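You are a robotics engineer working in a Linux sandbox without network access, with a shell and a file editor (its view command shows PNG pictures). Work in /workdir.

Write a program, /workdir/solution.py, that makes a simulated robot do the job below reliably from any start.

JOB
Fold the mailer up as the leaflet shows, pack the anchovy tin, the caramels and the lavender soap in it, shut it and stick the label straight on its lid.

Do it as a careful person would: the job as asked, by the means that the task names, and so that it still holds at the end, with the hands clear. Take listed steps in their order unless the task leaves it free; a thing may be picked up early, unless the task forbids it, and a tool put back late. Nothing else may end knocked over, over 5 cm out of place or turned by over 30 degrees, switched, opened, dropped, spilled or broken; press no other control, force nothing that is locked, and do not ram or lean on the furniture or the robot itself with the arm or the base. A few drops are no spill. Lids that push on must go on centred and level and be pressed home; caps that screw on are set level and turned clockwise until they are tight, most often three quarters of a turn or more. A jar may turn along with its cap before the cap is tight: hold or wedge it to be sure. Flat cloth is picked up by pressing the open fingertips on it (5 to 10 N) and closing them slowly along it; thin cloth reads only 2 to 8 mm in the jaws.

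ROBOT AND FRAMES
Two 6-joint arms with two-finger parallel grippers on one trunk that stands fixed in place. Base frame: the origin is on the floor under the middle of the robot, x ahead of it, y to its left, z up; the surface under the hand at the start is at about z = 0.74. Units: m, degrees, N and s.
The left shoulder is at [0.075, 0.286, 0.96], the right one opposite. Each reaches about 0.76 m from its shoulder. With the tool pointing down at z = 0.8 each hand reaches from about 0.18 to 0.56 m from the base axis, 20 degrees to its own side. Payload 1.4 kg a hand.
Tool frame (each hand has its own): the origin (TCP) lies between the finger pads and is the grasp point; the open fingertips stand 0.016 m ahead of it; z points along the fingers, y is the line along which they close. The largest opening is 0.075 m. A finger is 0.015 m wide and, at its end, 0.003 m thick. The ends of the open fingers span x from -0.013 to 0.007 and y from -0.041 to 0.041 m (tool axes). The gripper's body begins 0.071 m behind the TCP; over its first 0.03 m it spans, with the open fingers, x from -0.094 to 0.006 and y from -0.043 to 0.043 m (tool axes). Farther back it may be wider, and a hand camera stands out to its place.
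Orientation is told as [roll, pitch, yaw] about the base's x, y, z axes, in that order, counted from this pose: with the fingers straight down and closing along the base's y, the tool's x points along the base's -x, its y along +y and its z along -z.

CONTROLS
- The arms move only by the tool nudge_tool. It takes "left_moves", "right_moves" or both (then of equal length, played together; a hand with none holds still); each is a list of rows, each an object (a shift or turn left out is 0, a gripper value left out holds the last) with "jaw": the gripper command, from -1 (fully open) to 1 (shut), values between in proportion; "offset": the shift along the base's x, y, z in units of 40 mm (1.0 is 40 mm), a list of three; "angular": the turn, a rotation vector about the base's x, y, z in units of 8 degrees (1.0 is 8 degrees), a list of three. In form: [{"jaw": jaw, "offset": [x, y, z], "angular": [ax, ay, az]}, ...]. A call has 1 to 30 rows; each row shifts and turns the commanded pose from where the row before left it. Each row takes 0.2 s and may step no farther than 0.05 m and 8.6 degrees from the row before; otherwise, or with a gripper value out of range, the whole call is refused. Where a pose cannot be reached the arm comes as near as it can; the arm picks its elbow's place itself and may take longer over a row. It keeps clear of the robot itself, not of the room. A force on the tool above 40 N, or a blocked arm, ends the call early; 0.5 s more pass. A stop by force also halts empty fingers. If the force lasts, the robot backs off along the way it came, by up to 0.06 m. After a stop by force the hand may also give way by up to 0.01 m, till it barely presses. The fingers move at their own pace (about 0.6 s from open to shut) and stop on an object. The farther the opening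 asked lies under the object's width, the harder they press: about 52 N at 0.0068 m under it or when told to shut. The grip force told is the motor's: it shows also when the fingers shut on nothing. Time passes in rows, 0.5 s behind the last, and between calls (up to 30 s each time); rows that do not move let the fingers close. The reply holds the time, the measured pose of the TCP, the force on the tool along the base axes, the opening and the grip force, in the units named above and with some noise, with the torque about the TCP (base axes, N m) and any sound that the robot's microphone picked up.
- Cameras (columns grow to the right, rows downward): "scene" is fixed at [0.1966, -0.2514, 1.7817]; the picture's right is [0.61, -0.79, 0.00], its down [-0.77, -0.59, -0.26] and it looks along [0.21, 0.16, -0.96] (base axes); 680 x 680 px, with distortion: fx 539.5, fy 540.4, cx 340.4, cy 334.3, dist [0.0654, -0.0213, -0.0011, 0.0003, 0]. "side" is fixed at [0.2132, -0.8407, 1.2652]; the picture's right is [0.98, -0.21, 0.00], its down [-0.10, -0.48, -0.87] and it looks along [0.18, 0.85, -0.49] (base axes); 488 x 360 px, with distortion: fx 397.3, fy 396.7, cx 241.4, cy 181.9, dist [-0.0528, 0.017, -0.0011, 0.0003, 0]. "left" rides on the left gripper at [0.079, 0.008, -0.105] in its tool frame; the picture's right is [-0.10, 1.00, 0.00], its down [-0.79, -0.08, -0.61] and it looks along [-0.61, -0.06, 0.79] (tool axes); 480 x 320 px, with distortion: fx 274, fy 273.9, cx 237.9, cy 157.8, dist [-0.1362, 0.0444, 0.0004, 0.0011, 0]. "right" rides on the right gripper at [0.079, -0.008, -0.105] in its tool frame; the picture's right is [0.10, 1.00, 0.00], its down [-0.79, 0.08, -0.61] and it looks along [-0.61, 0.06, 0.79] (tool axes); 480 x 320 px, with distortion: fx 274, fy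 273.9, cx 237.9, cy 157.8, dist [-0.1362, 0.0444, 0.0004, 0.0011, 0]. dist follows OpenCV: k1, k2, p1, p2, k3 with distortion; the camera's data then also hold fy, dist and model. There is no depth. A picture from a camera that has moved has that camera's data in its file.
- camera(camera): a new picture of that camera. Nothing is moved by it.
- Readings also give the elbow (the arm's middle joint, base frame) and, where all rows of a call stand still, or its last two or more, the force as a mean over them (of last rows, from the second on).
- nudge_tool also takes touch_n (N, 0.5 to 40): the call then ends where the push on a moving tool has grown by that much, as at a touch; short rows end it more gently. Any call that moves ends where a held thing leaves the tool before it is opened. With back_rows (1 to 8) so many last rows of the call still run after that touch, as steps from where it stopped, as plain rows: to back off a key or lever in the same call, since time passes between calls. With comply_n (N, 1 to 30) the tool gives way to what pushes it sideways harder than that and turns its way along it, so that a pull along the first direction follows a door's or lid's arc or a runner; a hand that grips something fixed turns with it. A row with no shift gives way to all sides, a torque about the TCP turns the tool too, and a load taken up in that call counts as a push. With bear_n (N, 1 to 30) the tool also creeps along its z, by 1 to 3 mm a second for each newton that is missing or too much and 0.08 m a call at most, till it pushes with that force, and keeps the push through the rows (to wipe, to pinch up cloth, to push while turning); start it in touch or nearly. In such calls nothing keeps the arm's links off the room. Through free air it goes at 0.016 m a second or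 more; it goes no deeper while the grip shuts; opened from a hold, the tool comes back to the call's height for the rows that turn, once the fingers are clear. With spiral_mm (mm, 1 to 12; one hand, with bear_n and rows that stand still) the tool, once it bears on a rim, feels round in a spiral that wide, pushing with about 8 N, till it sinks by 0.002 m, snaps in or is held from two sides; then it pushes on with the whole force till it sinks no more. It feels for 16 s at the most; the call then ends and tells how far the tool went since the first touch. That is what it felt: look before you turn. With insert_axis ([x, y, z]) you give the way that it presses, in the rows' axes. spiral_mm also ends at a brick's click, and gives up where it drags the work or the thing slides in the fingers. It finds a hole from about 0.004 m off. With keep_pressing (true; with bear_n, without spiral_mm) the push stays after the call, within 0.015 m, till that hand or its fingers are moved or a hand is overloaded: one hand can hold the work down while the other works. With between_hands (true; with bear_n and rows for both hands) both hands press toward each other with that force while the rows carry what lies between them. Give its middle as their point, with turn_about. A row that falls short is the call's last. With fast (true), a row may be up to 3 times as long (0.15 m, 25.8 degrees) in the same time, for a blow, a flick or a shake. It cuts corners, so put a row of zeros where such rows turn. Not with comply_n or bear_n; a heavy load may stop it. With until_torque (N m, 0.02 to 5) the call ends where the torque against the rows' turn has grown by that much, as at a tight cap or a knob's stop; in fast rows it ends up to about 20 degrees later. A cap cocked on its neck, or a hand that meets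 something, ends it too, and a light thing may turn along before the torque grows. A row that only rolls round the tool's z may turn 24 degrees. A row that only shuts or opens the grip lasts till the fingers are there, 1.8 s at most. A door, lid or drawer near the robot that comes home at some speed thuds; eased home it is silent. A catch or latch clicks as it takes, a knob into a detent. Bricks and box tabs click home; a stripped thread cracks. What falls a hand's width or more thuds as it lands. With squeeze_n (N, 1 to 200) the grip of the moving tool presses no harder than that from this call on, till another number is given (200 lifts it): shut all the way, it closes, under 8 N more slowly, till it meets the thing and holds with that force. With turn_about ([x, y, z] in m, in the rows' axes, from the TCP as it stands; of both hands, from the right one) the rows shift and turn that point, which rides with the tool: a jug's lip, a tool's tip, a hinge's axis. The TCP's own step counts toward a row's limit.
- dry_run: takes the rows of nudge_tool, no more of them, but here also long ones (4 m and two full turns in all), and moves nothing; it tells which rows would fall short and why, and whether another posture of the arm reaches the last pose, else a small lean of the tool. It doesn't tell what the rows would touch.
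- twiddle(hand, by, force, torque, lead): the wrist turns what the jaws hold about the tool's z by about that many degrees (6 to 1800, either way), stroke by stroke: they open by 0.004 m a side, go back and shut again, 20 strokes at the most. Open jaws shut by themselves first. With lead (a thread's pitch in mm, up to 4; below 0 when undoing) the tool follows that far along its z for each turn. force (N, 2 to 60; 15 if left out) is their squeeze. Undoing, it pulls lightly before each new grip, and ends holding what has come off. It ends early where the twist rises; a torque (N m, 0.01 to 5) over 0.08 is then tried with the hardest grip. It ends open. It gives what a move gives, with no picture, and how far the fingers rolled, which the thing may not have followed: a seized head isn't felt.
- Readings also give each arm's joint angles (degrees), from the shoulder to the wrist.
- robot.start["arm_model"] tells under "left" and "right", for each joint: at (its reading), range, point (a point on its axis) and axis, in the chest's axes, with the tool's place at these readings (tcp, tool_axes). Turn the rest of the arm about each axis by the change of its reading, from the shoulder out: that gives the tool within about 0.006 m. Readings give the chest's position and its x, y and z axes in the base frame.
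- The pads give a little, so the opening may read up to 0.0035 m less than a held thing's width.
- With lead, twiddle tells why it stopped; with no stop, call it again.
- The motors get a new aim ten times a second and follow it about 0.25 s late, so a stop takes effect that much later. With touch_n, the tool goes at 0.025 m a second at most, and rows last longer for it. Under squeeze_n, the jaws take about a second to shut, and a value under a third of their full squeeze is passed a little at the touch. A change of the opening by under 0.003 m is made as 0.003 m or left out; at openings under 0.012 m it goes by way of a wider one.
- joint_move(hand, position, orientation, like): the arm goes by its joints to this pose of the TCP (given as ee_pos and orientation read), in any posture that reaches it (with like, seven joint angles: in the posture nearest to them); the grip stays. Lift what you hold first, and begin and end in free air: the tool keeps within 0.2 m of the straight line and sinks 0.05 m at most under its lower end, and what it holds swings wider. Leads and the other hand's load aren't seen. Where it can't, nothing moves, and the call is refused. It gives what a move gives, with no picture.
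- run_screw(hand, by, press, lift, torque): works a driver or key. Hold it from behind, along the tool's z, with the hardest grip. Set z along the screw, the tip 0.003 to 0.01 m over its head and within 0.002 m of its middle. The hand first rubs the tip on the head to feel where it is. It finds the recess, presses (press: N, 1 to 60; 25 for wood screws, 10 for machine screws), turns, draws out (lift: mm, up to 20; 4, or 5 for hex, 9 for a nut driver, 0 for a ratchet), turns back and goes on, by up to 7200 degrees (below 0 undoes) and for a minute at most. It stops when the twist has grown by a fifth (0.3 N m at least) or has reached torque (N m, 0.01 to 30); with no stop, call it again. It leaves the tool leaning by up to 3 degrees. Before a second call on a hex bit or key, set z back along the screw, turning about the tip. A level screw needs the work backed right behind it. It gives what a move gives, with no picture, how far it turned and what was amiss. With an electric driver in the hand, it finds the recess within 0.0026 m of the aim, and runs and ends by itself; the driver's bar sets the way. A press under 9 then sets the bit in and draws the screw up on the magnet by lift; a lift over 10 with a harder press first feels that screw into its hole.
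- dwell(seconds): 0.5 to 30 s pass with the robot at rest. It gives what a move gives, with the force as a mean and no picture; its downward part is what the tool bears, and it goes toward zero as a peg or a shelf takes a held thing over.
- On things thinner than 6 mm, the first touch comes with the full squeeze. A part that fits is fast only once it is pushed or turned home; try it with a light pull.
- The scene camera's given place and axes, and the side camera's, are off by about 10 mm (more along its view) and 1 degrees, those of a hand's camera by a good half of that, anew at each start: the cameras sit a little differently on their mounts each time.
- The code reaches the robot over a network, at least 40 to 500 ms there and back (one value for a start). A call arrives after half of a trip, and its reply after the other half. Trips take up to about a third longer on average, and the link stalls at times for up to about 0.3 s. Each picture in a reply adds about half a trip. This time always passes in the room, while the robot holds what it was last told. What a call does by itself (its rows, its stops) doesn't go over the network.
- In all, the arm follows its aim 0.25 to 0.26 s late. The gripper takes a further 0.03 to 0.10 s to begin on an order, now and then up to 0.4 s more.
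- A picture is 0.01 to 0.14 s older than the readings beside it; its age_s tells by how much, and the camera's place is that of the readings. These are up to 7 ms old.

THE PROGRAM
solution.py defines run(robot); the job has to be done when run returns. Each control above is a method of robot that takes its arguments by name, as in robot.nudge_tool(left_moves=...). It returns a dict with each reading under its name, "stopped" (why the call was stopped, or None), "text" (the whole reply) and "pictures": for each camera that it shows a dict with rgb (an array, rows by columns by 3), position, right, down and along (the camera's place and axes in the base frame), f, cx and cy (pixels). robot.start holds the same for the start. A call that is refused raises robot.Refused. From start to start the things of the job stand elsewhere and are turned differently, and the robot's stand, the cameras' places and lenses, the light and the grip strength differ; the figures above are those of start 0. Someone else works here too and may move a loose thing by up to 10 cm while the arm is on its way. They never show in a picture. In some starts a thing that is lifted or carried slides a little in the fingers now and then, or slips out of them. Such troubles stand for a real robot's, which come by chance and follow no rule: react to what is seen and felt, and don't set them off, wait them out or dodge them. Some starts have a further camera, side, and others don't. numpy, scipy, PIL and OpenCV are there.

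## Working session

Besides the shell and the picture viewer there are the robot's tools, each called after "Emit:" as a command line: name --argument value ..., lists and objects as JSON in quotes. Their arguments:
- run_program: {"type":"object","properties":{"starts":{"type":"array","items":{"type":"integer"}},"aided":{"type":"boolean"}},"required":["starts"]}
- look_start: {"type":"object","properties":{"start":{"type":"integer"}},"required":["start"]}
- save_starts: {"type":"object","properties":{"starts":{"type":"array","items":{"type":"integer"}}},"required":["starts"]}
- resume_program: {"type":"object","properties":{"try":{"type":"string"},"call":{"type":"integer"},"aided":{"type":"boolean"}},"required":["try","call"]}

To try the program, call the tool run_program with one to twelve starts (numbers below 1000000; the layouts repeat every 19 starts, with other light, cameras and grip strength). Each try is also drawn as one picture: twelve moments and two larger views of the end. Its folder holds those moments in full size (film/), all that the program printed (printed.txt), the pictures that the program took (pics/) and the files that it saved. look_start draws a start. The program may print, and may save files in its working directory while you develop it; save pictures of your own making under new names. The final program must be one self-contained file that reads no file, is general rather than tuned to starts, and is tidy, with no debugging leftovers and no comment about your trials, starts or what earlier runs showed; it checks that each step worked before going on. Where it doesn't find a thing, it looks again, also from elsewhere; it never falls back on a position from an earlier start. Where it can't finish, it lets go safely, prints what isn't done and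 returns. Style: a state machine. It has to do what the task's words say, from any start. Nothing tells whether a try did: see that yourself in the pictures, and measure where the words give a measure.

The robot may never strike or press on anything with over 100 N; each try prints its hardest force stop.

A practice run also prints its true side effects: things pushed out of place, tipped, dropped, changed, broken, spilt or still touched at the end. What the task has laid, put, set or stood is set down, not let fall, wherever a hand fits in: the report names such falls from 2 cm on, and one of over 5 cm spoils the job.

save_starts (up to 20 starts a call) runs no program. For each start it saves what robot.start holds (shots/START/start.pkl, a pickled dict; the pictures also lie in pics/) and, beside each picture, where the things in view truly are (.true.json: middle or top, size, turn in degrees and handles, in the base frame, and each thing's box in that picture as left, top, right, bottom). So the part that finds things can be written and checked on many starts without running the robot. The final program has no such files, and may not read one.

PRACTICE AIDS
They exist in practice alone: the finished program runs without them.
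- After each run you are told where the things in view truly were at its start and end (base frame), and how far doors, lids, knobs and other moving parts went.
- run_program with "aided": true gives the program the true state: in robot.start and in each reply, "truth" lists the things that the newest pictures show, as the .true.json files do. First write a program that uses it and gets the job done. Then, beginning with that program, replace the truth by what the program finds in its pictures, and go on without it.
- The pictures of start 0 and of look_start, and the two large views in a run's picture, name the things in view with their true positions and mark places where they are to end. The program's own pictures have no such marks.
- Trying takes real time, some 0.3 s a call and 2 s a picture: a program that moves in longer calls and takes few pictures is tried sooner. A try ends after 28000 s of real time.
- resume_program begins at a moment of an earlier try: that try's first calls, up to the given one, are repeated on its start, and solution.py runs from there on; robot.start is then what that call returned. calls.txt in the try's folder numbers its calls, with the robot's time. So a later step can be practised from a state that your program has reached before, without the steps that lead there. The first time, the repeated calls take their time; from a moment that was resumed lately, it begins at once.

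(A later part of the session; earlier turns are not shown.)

```bash
cd /workdir; cat src/e_fold.py
```

```text
# ---------------------------------------------------------------- folding

def pad(R, facing, opening=0.075):
    """The inner corner of that fingertip whose pad faces the given way."""
    return SPINE - np.array([0, opening / 2, 0]) * np.sign(R[:, 1] @ facing)


def behind_edge(T, edge, R, tip, depth):
    """The tool pose in which a finger lies against an edge of the panel T and reaches behind it."""
    along = R[:, 2] - max(0.0, R[:, 2] @ T[:3, 2]) * T[:3, 2]
    return tip_at(place(T, edge) + depth * unit(along), R, tip)


FLANK = np.array([-0.016, 0, 0.004])  # a point on the fingers' slanting edge
PALM = np.array([0.005, 0, -0.071])  # the edge of the gripper's body, between the fingers


class Folder(Worker):
    """The moves that fold the mailer up. The hand that is named works; the other holds."""

    def __init__(self, hands):
        super().__init__(hands)
        self.locked, self.folds, self.holder = set(), {}, None

    def hold(self, hand, x, y, R, force=20.0, height=0.1, raised=0.0):
        """Press the mailer down with the shut fingers, at a spot that may be raised by so much till then."""
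        self.approach(hand, tip_at([x, y, 0.015 + raised], R), height, SHUT)
        self.holder = hand
        self.go(hand, tip_at([x, y, CARD], R), step=0.005, push=-3 * UP)
        self.press(hand, -force * UP)

    @staticmethod
    def on_side(hand, x, twist, lean=43):
        """The pose in which the shut fingers lie on top of a finished side."""
        return tip_at([x, SIDE[hand] * 0.092, 0.067], rz(-SIDE[hand] * twist) @ sided(hand, 90, 0, -lean), FLANK)

    def hold_side(self, hand, twist=8.0, x=-0.004):
        """Hold the mailer down by a side: on the flat strip, or on the top once it is rolled."""
        if hand not in self.locked:
            return self.hold(hand, -0.008, SIDE[hand] * 0.142, sided(hand, 30, 4, -33), 22)
        self.approach(hand, shifted(self.on_side(hand, x, twist), 0.013 * UP), 0.10, SHUT)
        self.hands[hand].contact, self.holder = FLANK, hand
        self.go(hand, self.on_side(hand, x, twist), step=0.004, push=-2 * UP)
        self.press(hand, -20 * UP, 10)

    def let_go(self, hand, height=0.1):
        """Ease the push, lift the fingers off, and draw them back along their length if their tips were pressing."""
        arm = self.hands[hand]
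        self.press(hand, -2 * UP, 4)
        if arm.contact is FLANK:
            self.hands.go(hand, shifted(arm.goal, 0.03 * UP), step=0.008)
            arm.contact = TIP
            return
        here = arm.pose
        back = -here[:3, 2] / max(0.5, -here[2, 2])
        self.hands.go(hand, shifted(here, 0.012 * UP), step=0.006)
        self.hands.go(hand, shifted(here, 0.012 * UP + (height - 0.012) * back))

    def reach_edge(self, hand, edge, inward, R, force):
        """Set an open finger on the table beside a flat panel and push its pad against the cut edge.

        Gives the height at which the fingertip reads there.
        """
        arm = self.hands[hand]
        arm.contact = tip = pad(R, inward)
        for down in (3.0, 4.5, 6.0):
            self.go(hand, tip_at(edge - 0.011 * inward + 0.008 * UP, R, tip), step=0.008, rest=1, free=True)
            self.go(hand, tip_at(edge - 0.008 * inward, R, tip), step=0.003, push=-3 * UP, rest=1)
            ground = np.clip(place(arm.pose, tip)[2] - TABLE, -0.004, 0.005)
            self.trace("down", hand, tip)
            self.go(hand, tip_at(edge + ground * UP, R, tip), step=0.002, push=(2 + down / 2) * inward - down * UP)
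            self.press(hand, force * inward - down * UP)
            self.trace("edge", hand, tip)
            if place(arm.pose, tip)[2] - TABLE < ground + 0.0006:
                break
            self.press(hand, -1.0 * UP)
        self.press(hand, force * inward + 0.5 * UP)
        return ground

    def swing(self, hand, crease, goal, station, force=0.0, most=10.0, step=6.0, gain=150.0, rows=3):
        """Turn a crease to an angle; station(angle) gives the pose, the way the panel moves and a further push.

        The push that the crease needs is found on the way, from how far the fingertip trails, and is given
        back; None tells that the finger has slipped off the edge against which it pushed.
        """
        arm, start = self.hands[hand], self.angles[crease]
        marks = np.linspace(start, goal, int(abs(goal - start) / step) + 2)
        for last, mark in zip(marks, marks[1:]):
            poses, normals, pushes = zip(*[station(a) for a in np.linspace(last, mark, rows + 1)[1:]])
            self.angles[crease] = mark
            for _ in range(3):
                self.follow({hand: poses}, pushes={hand: [p + force * n for p, n in zip(pushes, normals)]})
                miss = (place(arm.goal, arm.contact) - place(arm.pose, arm.contact)) @ self.box[:3, :3]
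                self.trace(f"swing {mark:.0f} force {force:.1f}", hand, arm.contact)
                if length(pushes[-1]) > 5 and miss @ unit(pushes[-1]) < -0.022:
                    return None
                lag = miss @ normals[-1]
                spent, force = force >= most, np.clip(force + gain * lag, 0.0, most)
                if lag < 0.006 or spent or not gain:
                    break
                poses, normals, pushes = poses[-1:] * 2, normals[-1:] * 2, pushes[-1:] * 2
        return force

    def set_crease(self, hand, crease, station, force, seconds=8.0):
        """Hold a fold till it has set, and ease it back to where it will rest."""
        fold = self.folds[crease] = self.angles[crease]
        self.hands.call("dwell", seconds=seconds)
        self.trace("held", hand, self.hands[hand].contact)
        rest = 0.62 * (fold - 5)
        angles = np.linspace(fold, rest - 4, int((fold - rest) / 6) + 2)[1:]
        poses, normals, _ = zip(*[station(a) for a in angles])
        self.angles[crease] = rest
        self.follow({hand: poses}, pushes={hand: [n * force * max(0.0, (a - rest) / (fold - rest) - 0.3) for a, n in zip(angles, normals)]})

    def pry(self, hand, crease, station, lift, step):
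        """Lift a flat panel by the grip of a pad on its cut edge, so far that it stays a little raised."""
        self.swing(hand, crease, step / 2, station, 0.5, gain=0, rows=7)
        if self.swing(hand, crease, lift, station, 2.0, gain=0, step=2 * step, rows=7) is None:
            station(1.0)
            self.angles[crease] = 1.0
        else:
            self.hands.call("dwell", seconds=3)
            self.swing(hand, crease, 10, station, 0.0, gain=0, step=2 * step, rows=5)

    def leave(self, hand, away, distance=0.04):
        """Move off a panel, and back along the fingers."""
        arm = self.hands[hand]
        off = shifted(arm.goal, self.box[:3, :3] @ away)
        self.hands.go(hand, off, shifted(off, -distance * off[:3, 2]), step=0.015)
        arm.contact = TIP

    # ------------------------------------------------------------ front and back

    def crease_walls(self, hand):
        """Crease the back wall by lifting all that lies before it, and the front wall on the way down."""
        s, helper = SIDE[hand], OTHER[hand]
        edge, ground = np.array([-0.1208, s * 0.036, 0.0]), 0.0

        def lifted(a):
            return inverse(folded({"back": a})["back"])

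        def prying(a):
            T, R = lifted(a), sided(hand, -97, 5, -15)
            return tip_at(place(T, edge) + ground * UP, R, pad(R, AHEAD)), T[:3, 2], 8 * T[:3, 0]

        def resting(a):
            T, R = lifted(a), sided(hand, -92, 24, -24)
            return behind_edge(T, edge, R, pad(R, AHEAD), 0.018), T[:3, 2], T[:3, 0] * np.interp(a, [20, 50], [2.5, 0])

        def on_floor(a):
            return tip_at(place(lifted(a), [0.015, -s * 0.02, CARD + 0.001]), sided(helper, np.interp(a, [10, 35], [-20, -65]), 0, -32))

        bent = self.angles["back"]
        self.approach(hand, shifted(prying(0)[0] if bent < 5 else resting(bent)[0], [-0.012 - 0.0003 * bent, 0, 0.03]), 0.06, OPEN)
        self.hold(helper, 0.092, -s * 0.02, sided(helper, -72, -5, -40), 20, 0.08, 0.0008 * bent * (self.sight.root == "floor"))
        self.sight.root = "back"
        for lift in (38, 42, 44):
            if self.angles["back"] < 5:
                self.angles["back"] = 0.0
                ground = self.reach_edge(hand, edge, AHEAD, prying(0)[0][:3, :3], 8)
                self.pry(hand, "back", prying, lift, 7)
                self.leave(hand, -0.012 * AHEAD, 0.0)
                self.check({("back",): (0, 24)})
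        self.expect(self.angles["back"] >= 5, "the front edge of the blank didn't come up")
        first = self.angles["back"] = max(self.angles["back"] - 1, 7)
        self.go(hand, shifted(resting(first)[0], [-0.02, 0, 0]), step=0.01, rest=1, free=True)
        self.hands[hand].contact = pad(resting(first)[0][:3, :3], AHEAD)
        self.go(hand, resting(first)[0], step=0.004, push=resting(first)[2])
        self.press(helper, -14 * UP)
        force = self.swing(hand, "back", 72, resting, 1.0, most=3, step=8, gain=50, rows=4)
        self.set_crease(hand, "back", resting, force, 6)

        rest = self.angles["back"]
        self.let_go(helper, 0.06)
        self.go(helper, shifted(on_floor(rest), 0.02 * UP), on_floor(rest), step=0.015, rest=1)
        down = np.linspace(rest, 7, 12)
        self.follow({helper: [on_floor(a) for a in down], hand: [resting(a - 1)[0] for a in down]})
        self.trace("tipped", hand, self.hands[hand].contact)
        self.sight.root, self.angles["front"] = "floor", 20.0
        station = self.front_station(hand, 0.036, 3.0, 0.075)
        pose, normal, push = station(20)
        self.follow({helper: line(on_floor(7), on_floor(0), 0.0012), hand: [pose] * 5}, pushes={helper: -22 * UP, hand: push + 2 * normal})
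        self.trace("pressed", hand, self.hands[hand].contact)
        self.swing(hand, "front", 40, station, 2.5, most=8, step=5, gain=150)
        self.press(helper, -15 * UP)
        force = self.swing(hand, "front", 70, station, 2.5, most=5, step=8, gain=100)
        self.set_crease(hand, "front", station, force, 5)
        self.leave(hand, -0.008 * AHEAD, 0.03)
        self.let_go(helper, 0.08)

    @staticmethod
    def front_station(hand, y, along, opening):
        def station(a):
            T = folded({"front": a})["front"]
            R = sided(hand, np.interp(a, [70, 150], [-92, -102]), np.interp(a, [60, 110, 150], [24, 12, 17]), -22)
            edge = [np.interp(a, [110, 150], [-0.1208, -0.114]), SIDE[hand] * y, 0]
            return behind_edge(T, edge, R, pad(R, AHEAD, opening), 0.015), T[:3, 2], T[:3, 0] * np.interp(a, [25, 55], [along, 0])
        return station

    def overfold_front(self, hand, fold):
        """Push the front wall far over, so that it springs back to upright."""
        helper, station = OTHER[hand], self.front_station(hand, 0.06, 1.5, 0.04)
        self.hold(helper, 0.018, SIDE[helper] * 0.083, sided(helper, 90, 5, -40), 18)
        self.approach(hand, shifted(station(self.angles["front"])[0], [-0.012, 0, 0]), 0.09, jaws_at(0.04))
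        self.hands[hand].contact = pad(station(0)[0][:3, :3], AHEAD, 0.04)
        force = self.swing(hand, "front", fold, station, 1.0, most=5, step=10, gain=100)
        self.set_crease(hand, "front", station, force)
        self.leave(hand, -0.012 * AHEAD)
        self.let_go(helper, 0.08)

    def overfold_back(self, hand, fold):
        """Push the back wall over by a wing of the lid, and farther on by the foot of the lid."""
        s, helper = SIDE[hand], OTHER[hand]

        def station(a):
            T = folded({**self.angles, "back": a})["lid"]
            R = sided(hand, 30, np.interp(a, [45, 80], [16, 3]), np.interp(a, [60, 110], [-58, -45]))
            return behind_edge(T, [0.185, s * 0.14, 0], R, SPINE, np.interp(a, [35, 60, 102, 130], [0.016, 0.025, 0.03, 0.08])), T[:3, 2], np.zeros(3)

        if fold < 110:
            self.hold(helper, -0.025, -s * 0.045, sided(helper, -90, 16, -28), 15)
        else:
            self.hold_side(helper)
        self.approach(hand, shifted(station(self.angles["back"] - 6)[0], s * 0.045 * LEFT), 0.05, SHUT)
        self.go(hand, station(self.angles["back"] - 6)[0], step=0.015, rest=1, free=True)
        self.trace("behind", hand, SPINE)
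        self.hands[hand].contact = SPINE
        force = self.swing(hand, "back", fold, station, 0.5, most=5, step=8, gain=80)
        self.set_crease(hand, "back", station, force)
        self.go(hand, tip_at(place(station(self.angles["back"] - 6)[0], TIP) + s * 0.05 * LEFT, sided(hand, 30, 16, -50)))
        self.hands[hand].contact = TIP
        self.let_go(helper, 0.08)

    # ------------------------------------------------------------ ears

    def fold_ear(self, hand, end, fold):
        """Push an ear round low down, where the push hardly moves its wall."""
        s, ear, helper = SIDE[hand], f"{hand} {end} ear", OTHER[hand]
        x, swings = {"front": (-0.075, [(58, 20, -13), (60, 16, -18), (50, 16, -17)]),
                     "back": (0.075, [(40, -12, -30), (52, 12, -31), (62, 20, -29)])}[end]

        def station(a):
            T = folded({**self.angles, ear: a})[ear]
            R = sided(hand, *[np.interp(a, [0, 70, 145], k) for k in zip(*swings)])
            return tip_at(place(T, [x, s * 0.138, -0.005]), R), T[:3, 2], np.zeros(3)

        self.hold_side(helper)
        self.approach(hand, shifted(station(self.angles[ear] - 18)[0], [0, 0.04 * s, 0.02]), 0.05, SHUT)
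        self.go(hand, station(self.angles[ear] - 18)[0], step=0.012, rest=1, free=True)
        force = self.swing(hand, ear, fold, station, 0.7, most=3, step=10, gain=80)
        self.set_crease(hand, ear, station, min(force, 1.2))
        self.leave(hand, -0.012 * station(self.angles[ear])[1], 0.08)
        self.let_go(helper)

    # ------------------------------------------------------------ sides

    def bend_side(self, hand, outer, roll):
        """Take a side strip to be bent so; gives the pose of its inner wall."""
        self.angles.update({hand + " outer": outer, hand + " top": roll / 2, hand + " inner": roll / 2})
        return folded(self.angles)[hand + " inner"]

    def strip_end(self, hand):
        """How high the end of a side strip stands."""
        return place(folded(self.angles)[hand + " inner"], [0, SIDE[hand] * 0.227, 0])[2]

    def pry_side(self, hand):
        """Lift the end of a flat strip by its cut edge, far enough for it to stay a little raised."""
        s, ground = SIDE[hand], 0.0
        edge, inward, R = np.array([-0.014, s * 0.227, 0.0]), -s * LEFT, sided(hand, 4, 21, -5)

        def prying(a):
            end = place(self.bend_side(hand, 1, 2 * a), edge)
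            chord = unit(np.array([edge[0], s * 0.0983, 0]) - end)
            return tip_at(end + ground * UP, R, pad(R, inward)), s * np.cross(chord, AHEAD), chord * np.interp(a, [15, 25], [9, 7])

        self.approach(hand, shifted(prying(0)[0], -0.012 * inward + 0.03 * UP), 0.06, OPEN)
        ground = self.reach_edge(hand, edge, inward, R, 9)
        self.angles[hand + " inner"] = 0.0
        self.pry(hand, hand + " inner", prying, 22, 4.5)
        self.leave(hand, -0.015 * inward, 0.0)
        self.check({(hand + " top", hand + " inner"): (0, 22)})

    def raise_side(self, hand):
        """Get a finger under the raised end of a strip, pinch it, and crease its outer wall."""
        s, arm, helper = SIDE[hand], self.hands[hand], OTHER[hand]
        edge, inward, opening = np.array([-0.005, s * 0.227, 0.0]), -s * LEFT, 0.05

        def under(k):
            T = self.bend_side(hand, outer + k * (18 - outer), roll + k * (24 - roll))
            R = sided(hand, 0, 15, np.interp(k, [0, 1], [-32, -42]))
            depth = min(0.03, (place(T, edge)[2] - 0.003) / -R[2, 2])
            return behind_edge(T, edge, R, pad(R, inward, opening), depth), T[:3, 2], -s * T[:3, 1]

        def pinched(*bends):
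            T = self.bend_side(hand, *bends)
            return tip_at(place(T, [-0.002, s * 0.197, CARD / 2]), T[:3, :3] @ rx(-s * 90) @ aim(0, 20, 0))

        self.hold(helper, 0.025, -s * 0.032, sided(helper, -99, 22, -27), 24)
        for _ in range(3):
            if self.strip_end(hand) < 0.011:
                self.pry_side(hand)
        self.expect(self.strip_end(hand) >= 0.011, f"the end of the {hand} strip didn't come up")
        outer, roll = self.angles[hand + " outer"], self.angles[hand + " top"] + self.angles[hand + " inner"]
        first = under(0)[0]
        if length(place(self.box @ first, TIP) - arm.tip) > 0.07:
            self.approach(hand, shifted(first, -0.025 * inward + 0.02 * UP), 0.06, jaws_at(opening))
        self.go(hand, shifted(first, -0.025 * inward + 0.002 * UP), step=0.01, jaw=jaws_at(opening), rest=1, free=True)
        arm.contact = pad(first[:3, :3], inward, opening)
        self.go(hand, first, step=0.005, push=1.5 * inward)
        self.trace("under", hand, arm.contact)
        for k in (0.33, 0.66, 1.0):
            pose, normal, push = under(k)
            self.go(hand, pose, step=0.006, push=push + 1.2 * normal)
        arm.contact = TIP
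        self.go(hand, pinched(25, 27), step=0.004, jaw=SHUT, squeeze_n=20, rest=4)
        self.trace(f"pinched {arm.opening}", hand)
        for stops in (np.linspace((25, 27), (55, 16), 8), np.linspace((55, 16), (86, 8), 8)):
            self.follow({hand: [pinched(*a) for a in stops[1:]]}, pushes={hand: 1.5 * inward})
        self.hands.call("dwell", seconds=6)
        self.trace("held", hand)
        self.follow({hand: [pinched(*a) for a in np.linspace((86, 8), (50, 16), 8)[1:]]})
        self.hands.grip(hand, jaws_at(0.03), squeeze_n=200)
        self.leave(hand, np.zeros(3), 0.05)
        self.let_go(helper)

    def draw_ears(self, hand, twist):
        """Lay the fingers across the top edges of the ears and draw them to the middle: that pulls their walls upright.

        Walls that lean out put their ears in the way of the sides.
        """
        s, R = SIDE[hand], rz(-SIDE[hand] * twist) @ sided(hand, 90, 0, -46)
        # For each stroke: the push, and its stops as the place ahead and up, the opening and the roll toward the back.
        strokes = [(8, [(-0.046, 0.063, 0.0, 0), (-0.029, 0.059, 0.0, 0)]),
                   (18, [(0.006, 0.065, 0.074, 2), (0.001, 0.058, 0.046, 5), (0.001, 0.057, 0.046, -2)])]

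        def over(x, z, _, roll):
            return tip_at([x, s * 0.101, z], ry(roll) @ R, FLANK)

        for force, stops in strokes[int(self.angles["front"] > 87):]:
            above, jaw = shifted(over(*stops[0]), 0.012 * UP), jaws_at(stops[0][2])
            if self.hands[hand].contact is FLANK:
                self.go(hand, frame(0.012 * UP) @ inverse(self.box) @ self.hands[hand].goal, step=0.004)
                self.go(hand, above, step=0.01, jaw=jaw, rest=2, free=True)
            else:
                self.approach(hand, above, 0.10, jaw)
            self.hands[hand].contact, self.holder = FLANK, hand
            self.go(hand, over(*stops[0]), step=0.004, push=-2 * UP)
            self.press(hand, -0.7 * force * UP)
            for last, stop in zip(stops, stops[1:]):
                path = np.linspace(last, stop, 11 if last is stops[0] else 3)[1:]
                self.follow({hand: [over(*k) for k in path]}, {hand: jaws_at(path[:, 2])}, {hand: -force * UP}, rest=2)
                self.trace("drawn", hand, FLANK)
        self.angles.update(front=89.0, back=88.0)

    def roll_side(self, hand, twist):
        """One open finger turns the inner wall over and down while the other backs the outer wall; then they pinch the side."""
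        s, helper = SIDE[hand], OTHER[hand]
        # For each stop: the place of each fingertip outward and up (mm), the push outward and up (N), their place ahead and their lean.
        stops = [[172, 64, 211, 25, 0, 0, -8, 24], [150, 76, 189, 37, -0.7, 0.3, -8, 24], [122, 85, 161, 46, -1.2, 0.1, -8, 24],
                 [92, 85, 131, 46, -2.2, -1.2, -8, 24], [85, 76, 118, 44, -3, -6, -8, 24], [81, 66, 108, 42, -4, -10, -8, 24],
                 [77, 55, 103, 38, -3, -10, -8, 26], [74, 43, 103, 34, -1, -6, -6, 28], [75, 31, 103, 30, 0, -3, 4, 34]]

        def station(stop):
            lead, trail = np.array([[stop[6], s * stop[0], stop[1]], [stop[6], s * stop[2], stop[3]]]) / 1000
            R = rx(-s * np.degrees(np.arctan2(stop[1] - stop[3], stop[2] - stop[0]))) @ aim(0, stop[7], 0)
            return tip_at((lead + trail) / 2, R), jaws_at(min(0.075, length(lead - trail))), [0, s * stop[4], stop[5]]

        if self.angles[hand + " top"] + self.angles[hand + " inner"] > 70:
            stops[1:5] = [[150, 82, 195, 36, 0, 0, -8, 24], [118, 94, 166, 42, 0, 0, -8, 24], [88, 94, 136, 42, -0.5, 0, -8, 24],
                          [62, 94, 107, 42, -1.5, 0, -8, 24], [72, 78, 106, 42, -3, -4, -8, 24]]
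        (self.hold_side if helper in self.locked else self.draw_ears)(helper, twist)
        first = station(stops[0])[0]
        self.approach(hand, shifted(first, [0, s * 0.035, 0.02]), 0.05, OPEN)
        self.go(hand, first, rest=1, free=True)
        self.hands.heard = ""
        for last, stop in zip(stops, stops[1:]):
            poses, jaws, pushes = zip(*[station(k) for k in np.linspace(last, stop, 5)[1:]])
            self.follow({hand: poses}, {hand: jaws}, {hand: pushes}, squeeze_n=200)
            self.trace(f"rolled {stop[:4]} {self.hands[hand].opening}", hand)
        self.bend_side(hand, 90, 180)
        for squeeze in (10, 15):
            if hand not in self.locked:
                self.lock_side(hand, squeeze)
        self.hands.grip(hand, jaws_at(0.03), squeeze_n=200)
        self.go(hand, *[station(stops[k])[0] for k in (-3, 3, 2)], step=0.012, jaw=jaws_at(0.04))
        self.let_go(helper)
        if hand not in self.locked:
            self.angles.update({hand + " outer": 52.0, hand + " top": 34.0, hand + " inner": 70.0})

    def lock_side(self, hand, squeeze):
        """Tilt the hand that pinches a side till its palm presses on the top, and the tabs click into their slots.

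        A firm pinch brings the tabs over the slots, a light one keeps them there, and the open jaws let them slide home.
        """
        s, arm, helper = SIDE[hand], self.hands[hand], OTHER[hand]
        inward, hold = -s * LEFT, self.hands[helper].push

        def over(z, roll):
            return tip_at([-0.028, s * 0.094, z], rx(s * roll) @ aim(0, 48, 0), PALM)

        self.go(hand, shifted(over(0.081, 0), 0.01 * inward), step=0.004, jaw=jaws_at(0.038), push=-UP, squeeze_n=200)
        arm.contact = PALM
        self.go(hand, shifted(over(0.073, 0), 0.01 * inward), step=0.002, push=-20 * UP, rest=15)
        self.trace(f"pressed 10 {arm.opening} {arm.force}", hand, PALM)
        self.go(hand, shifted(over(0.079, 0), 0.01 * inward), step=0.002, push=-UP)
        self.go(hand, over(0.081, 0), step=0.002, jaw=SHUT, squeeze_n=30, rest=6)
        self.trace(f"pinched {arm.opening}", hand, PALM)
        self.hands.grip(hand, jaws_at(0.016), squeeze_n=200)
        self.go(hand, over(0.080, 4), step=0.002, jaw=SHUT, squeeze_n=squeeze, rest=7)
        self.trace(f"pinched {arm.opening}", hand, PALM)
        try:
            for force in (10, 17, 24):
                self.go(hand, over(0.075, 5), step=0.002, push=force * (0.1 * inward - UP), rest=3)
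                self.trace(f"pressed {force} {arm.opening} {arm.force}", hand, PALM)
                if "click" in self.hands.heard:
                    break
            self.go(hand, over(0.074, 9), step=0.002, push=14 * (0.15 * inward - UP), rest=1)
            for force in (14, 20, 26, 31, 35):
                self.go(hand, over(0.073, 9), step=0.002, push=force * (0.1 * inward - UP), rest=4, jaw=jaws_at(0.016), squeeze_n=200)
                self.trace(f"pressed {force} {arm.opening} {arm.force}", hand, PALM)
                if "click" in self.hands.heard and force > 22:
                    break
        except Overload:
            self.hands.press(helper, hold)
        if "click" in self.hands.heard:
            self.lock(hand)
        self.press(hand, -2 * UP, 6)
        arm.contact = TIP

    def lock(self, side):
        """A side that is locked holds its ears and the front and back walls square."""
        self.locked.add(side)
        self.square |= {"front", "back"} | {f"{side} {part}" for part in ("outer", "top", "inner", "front ear", "back ear")}
        self.angles.update(dict.fromkeys(self.square, 90.0))
```

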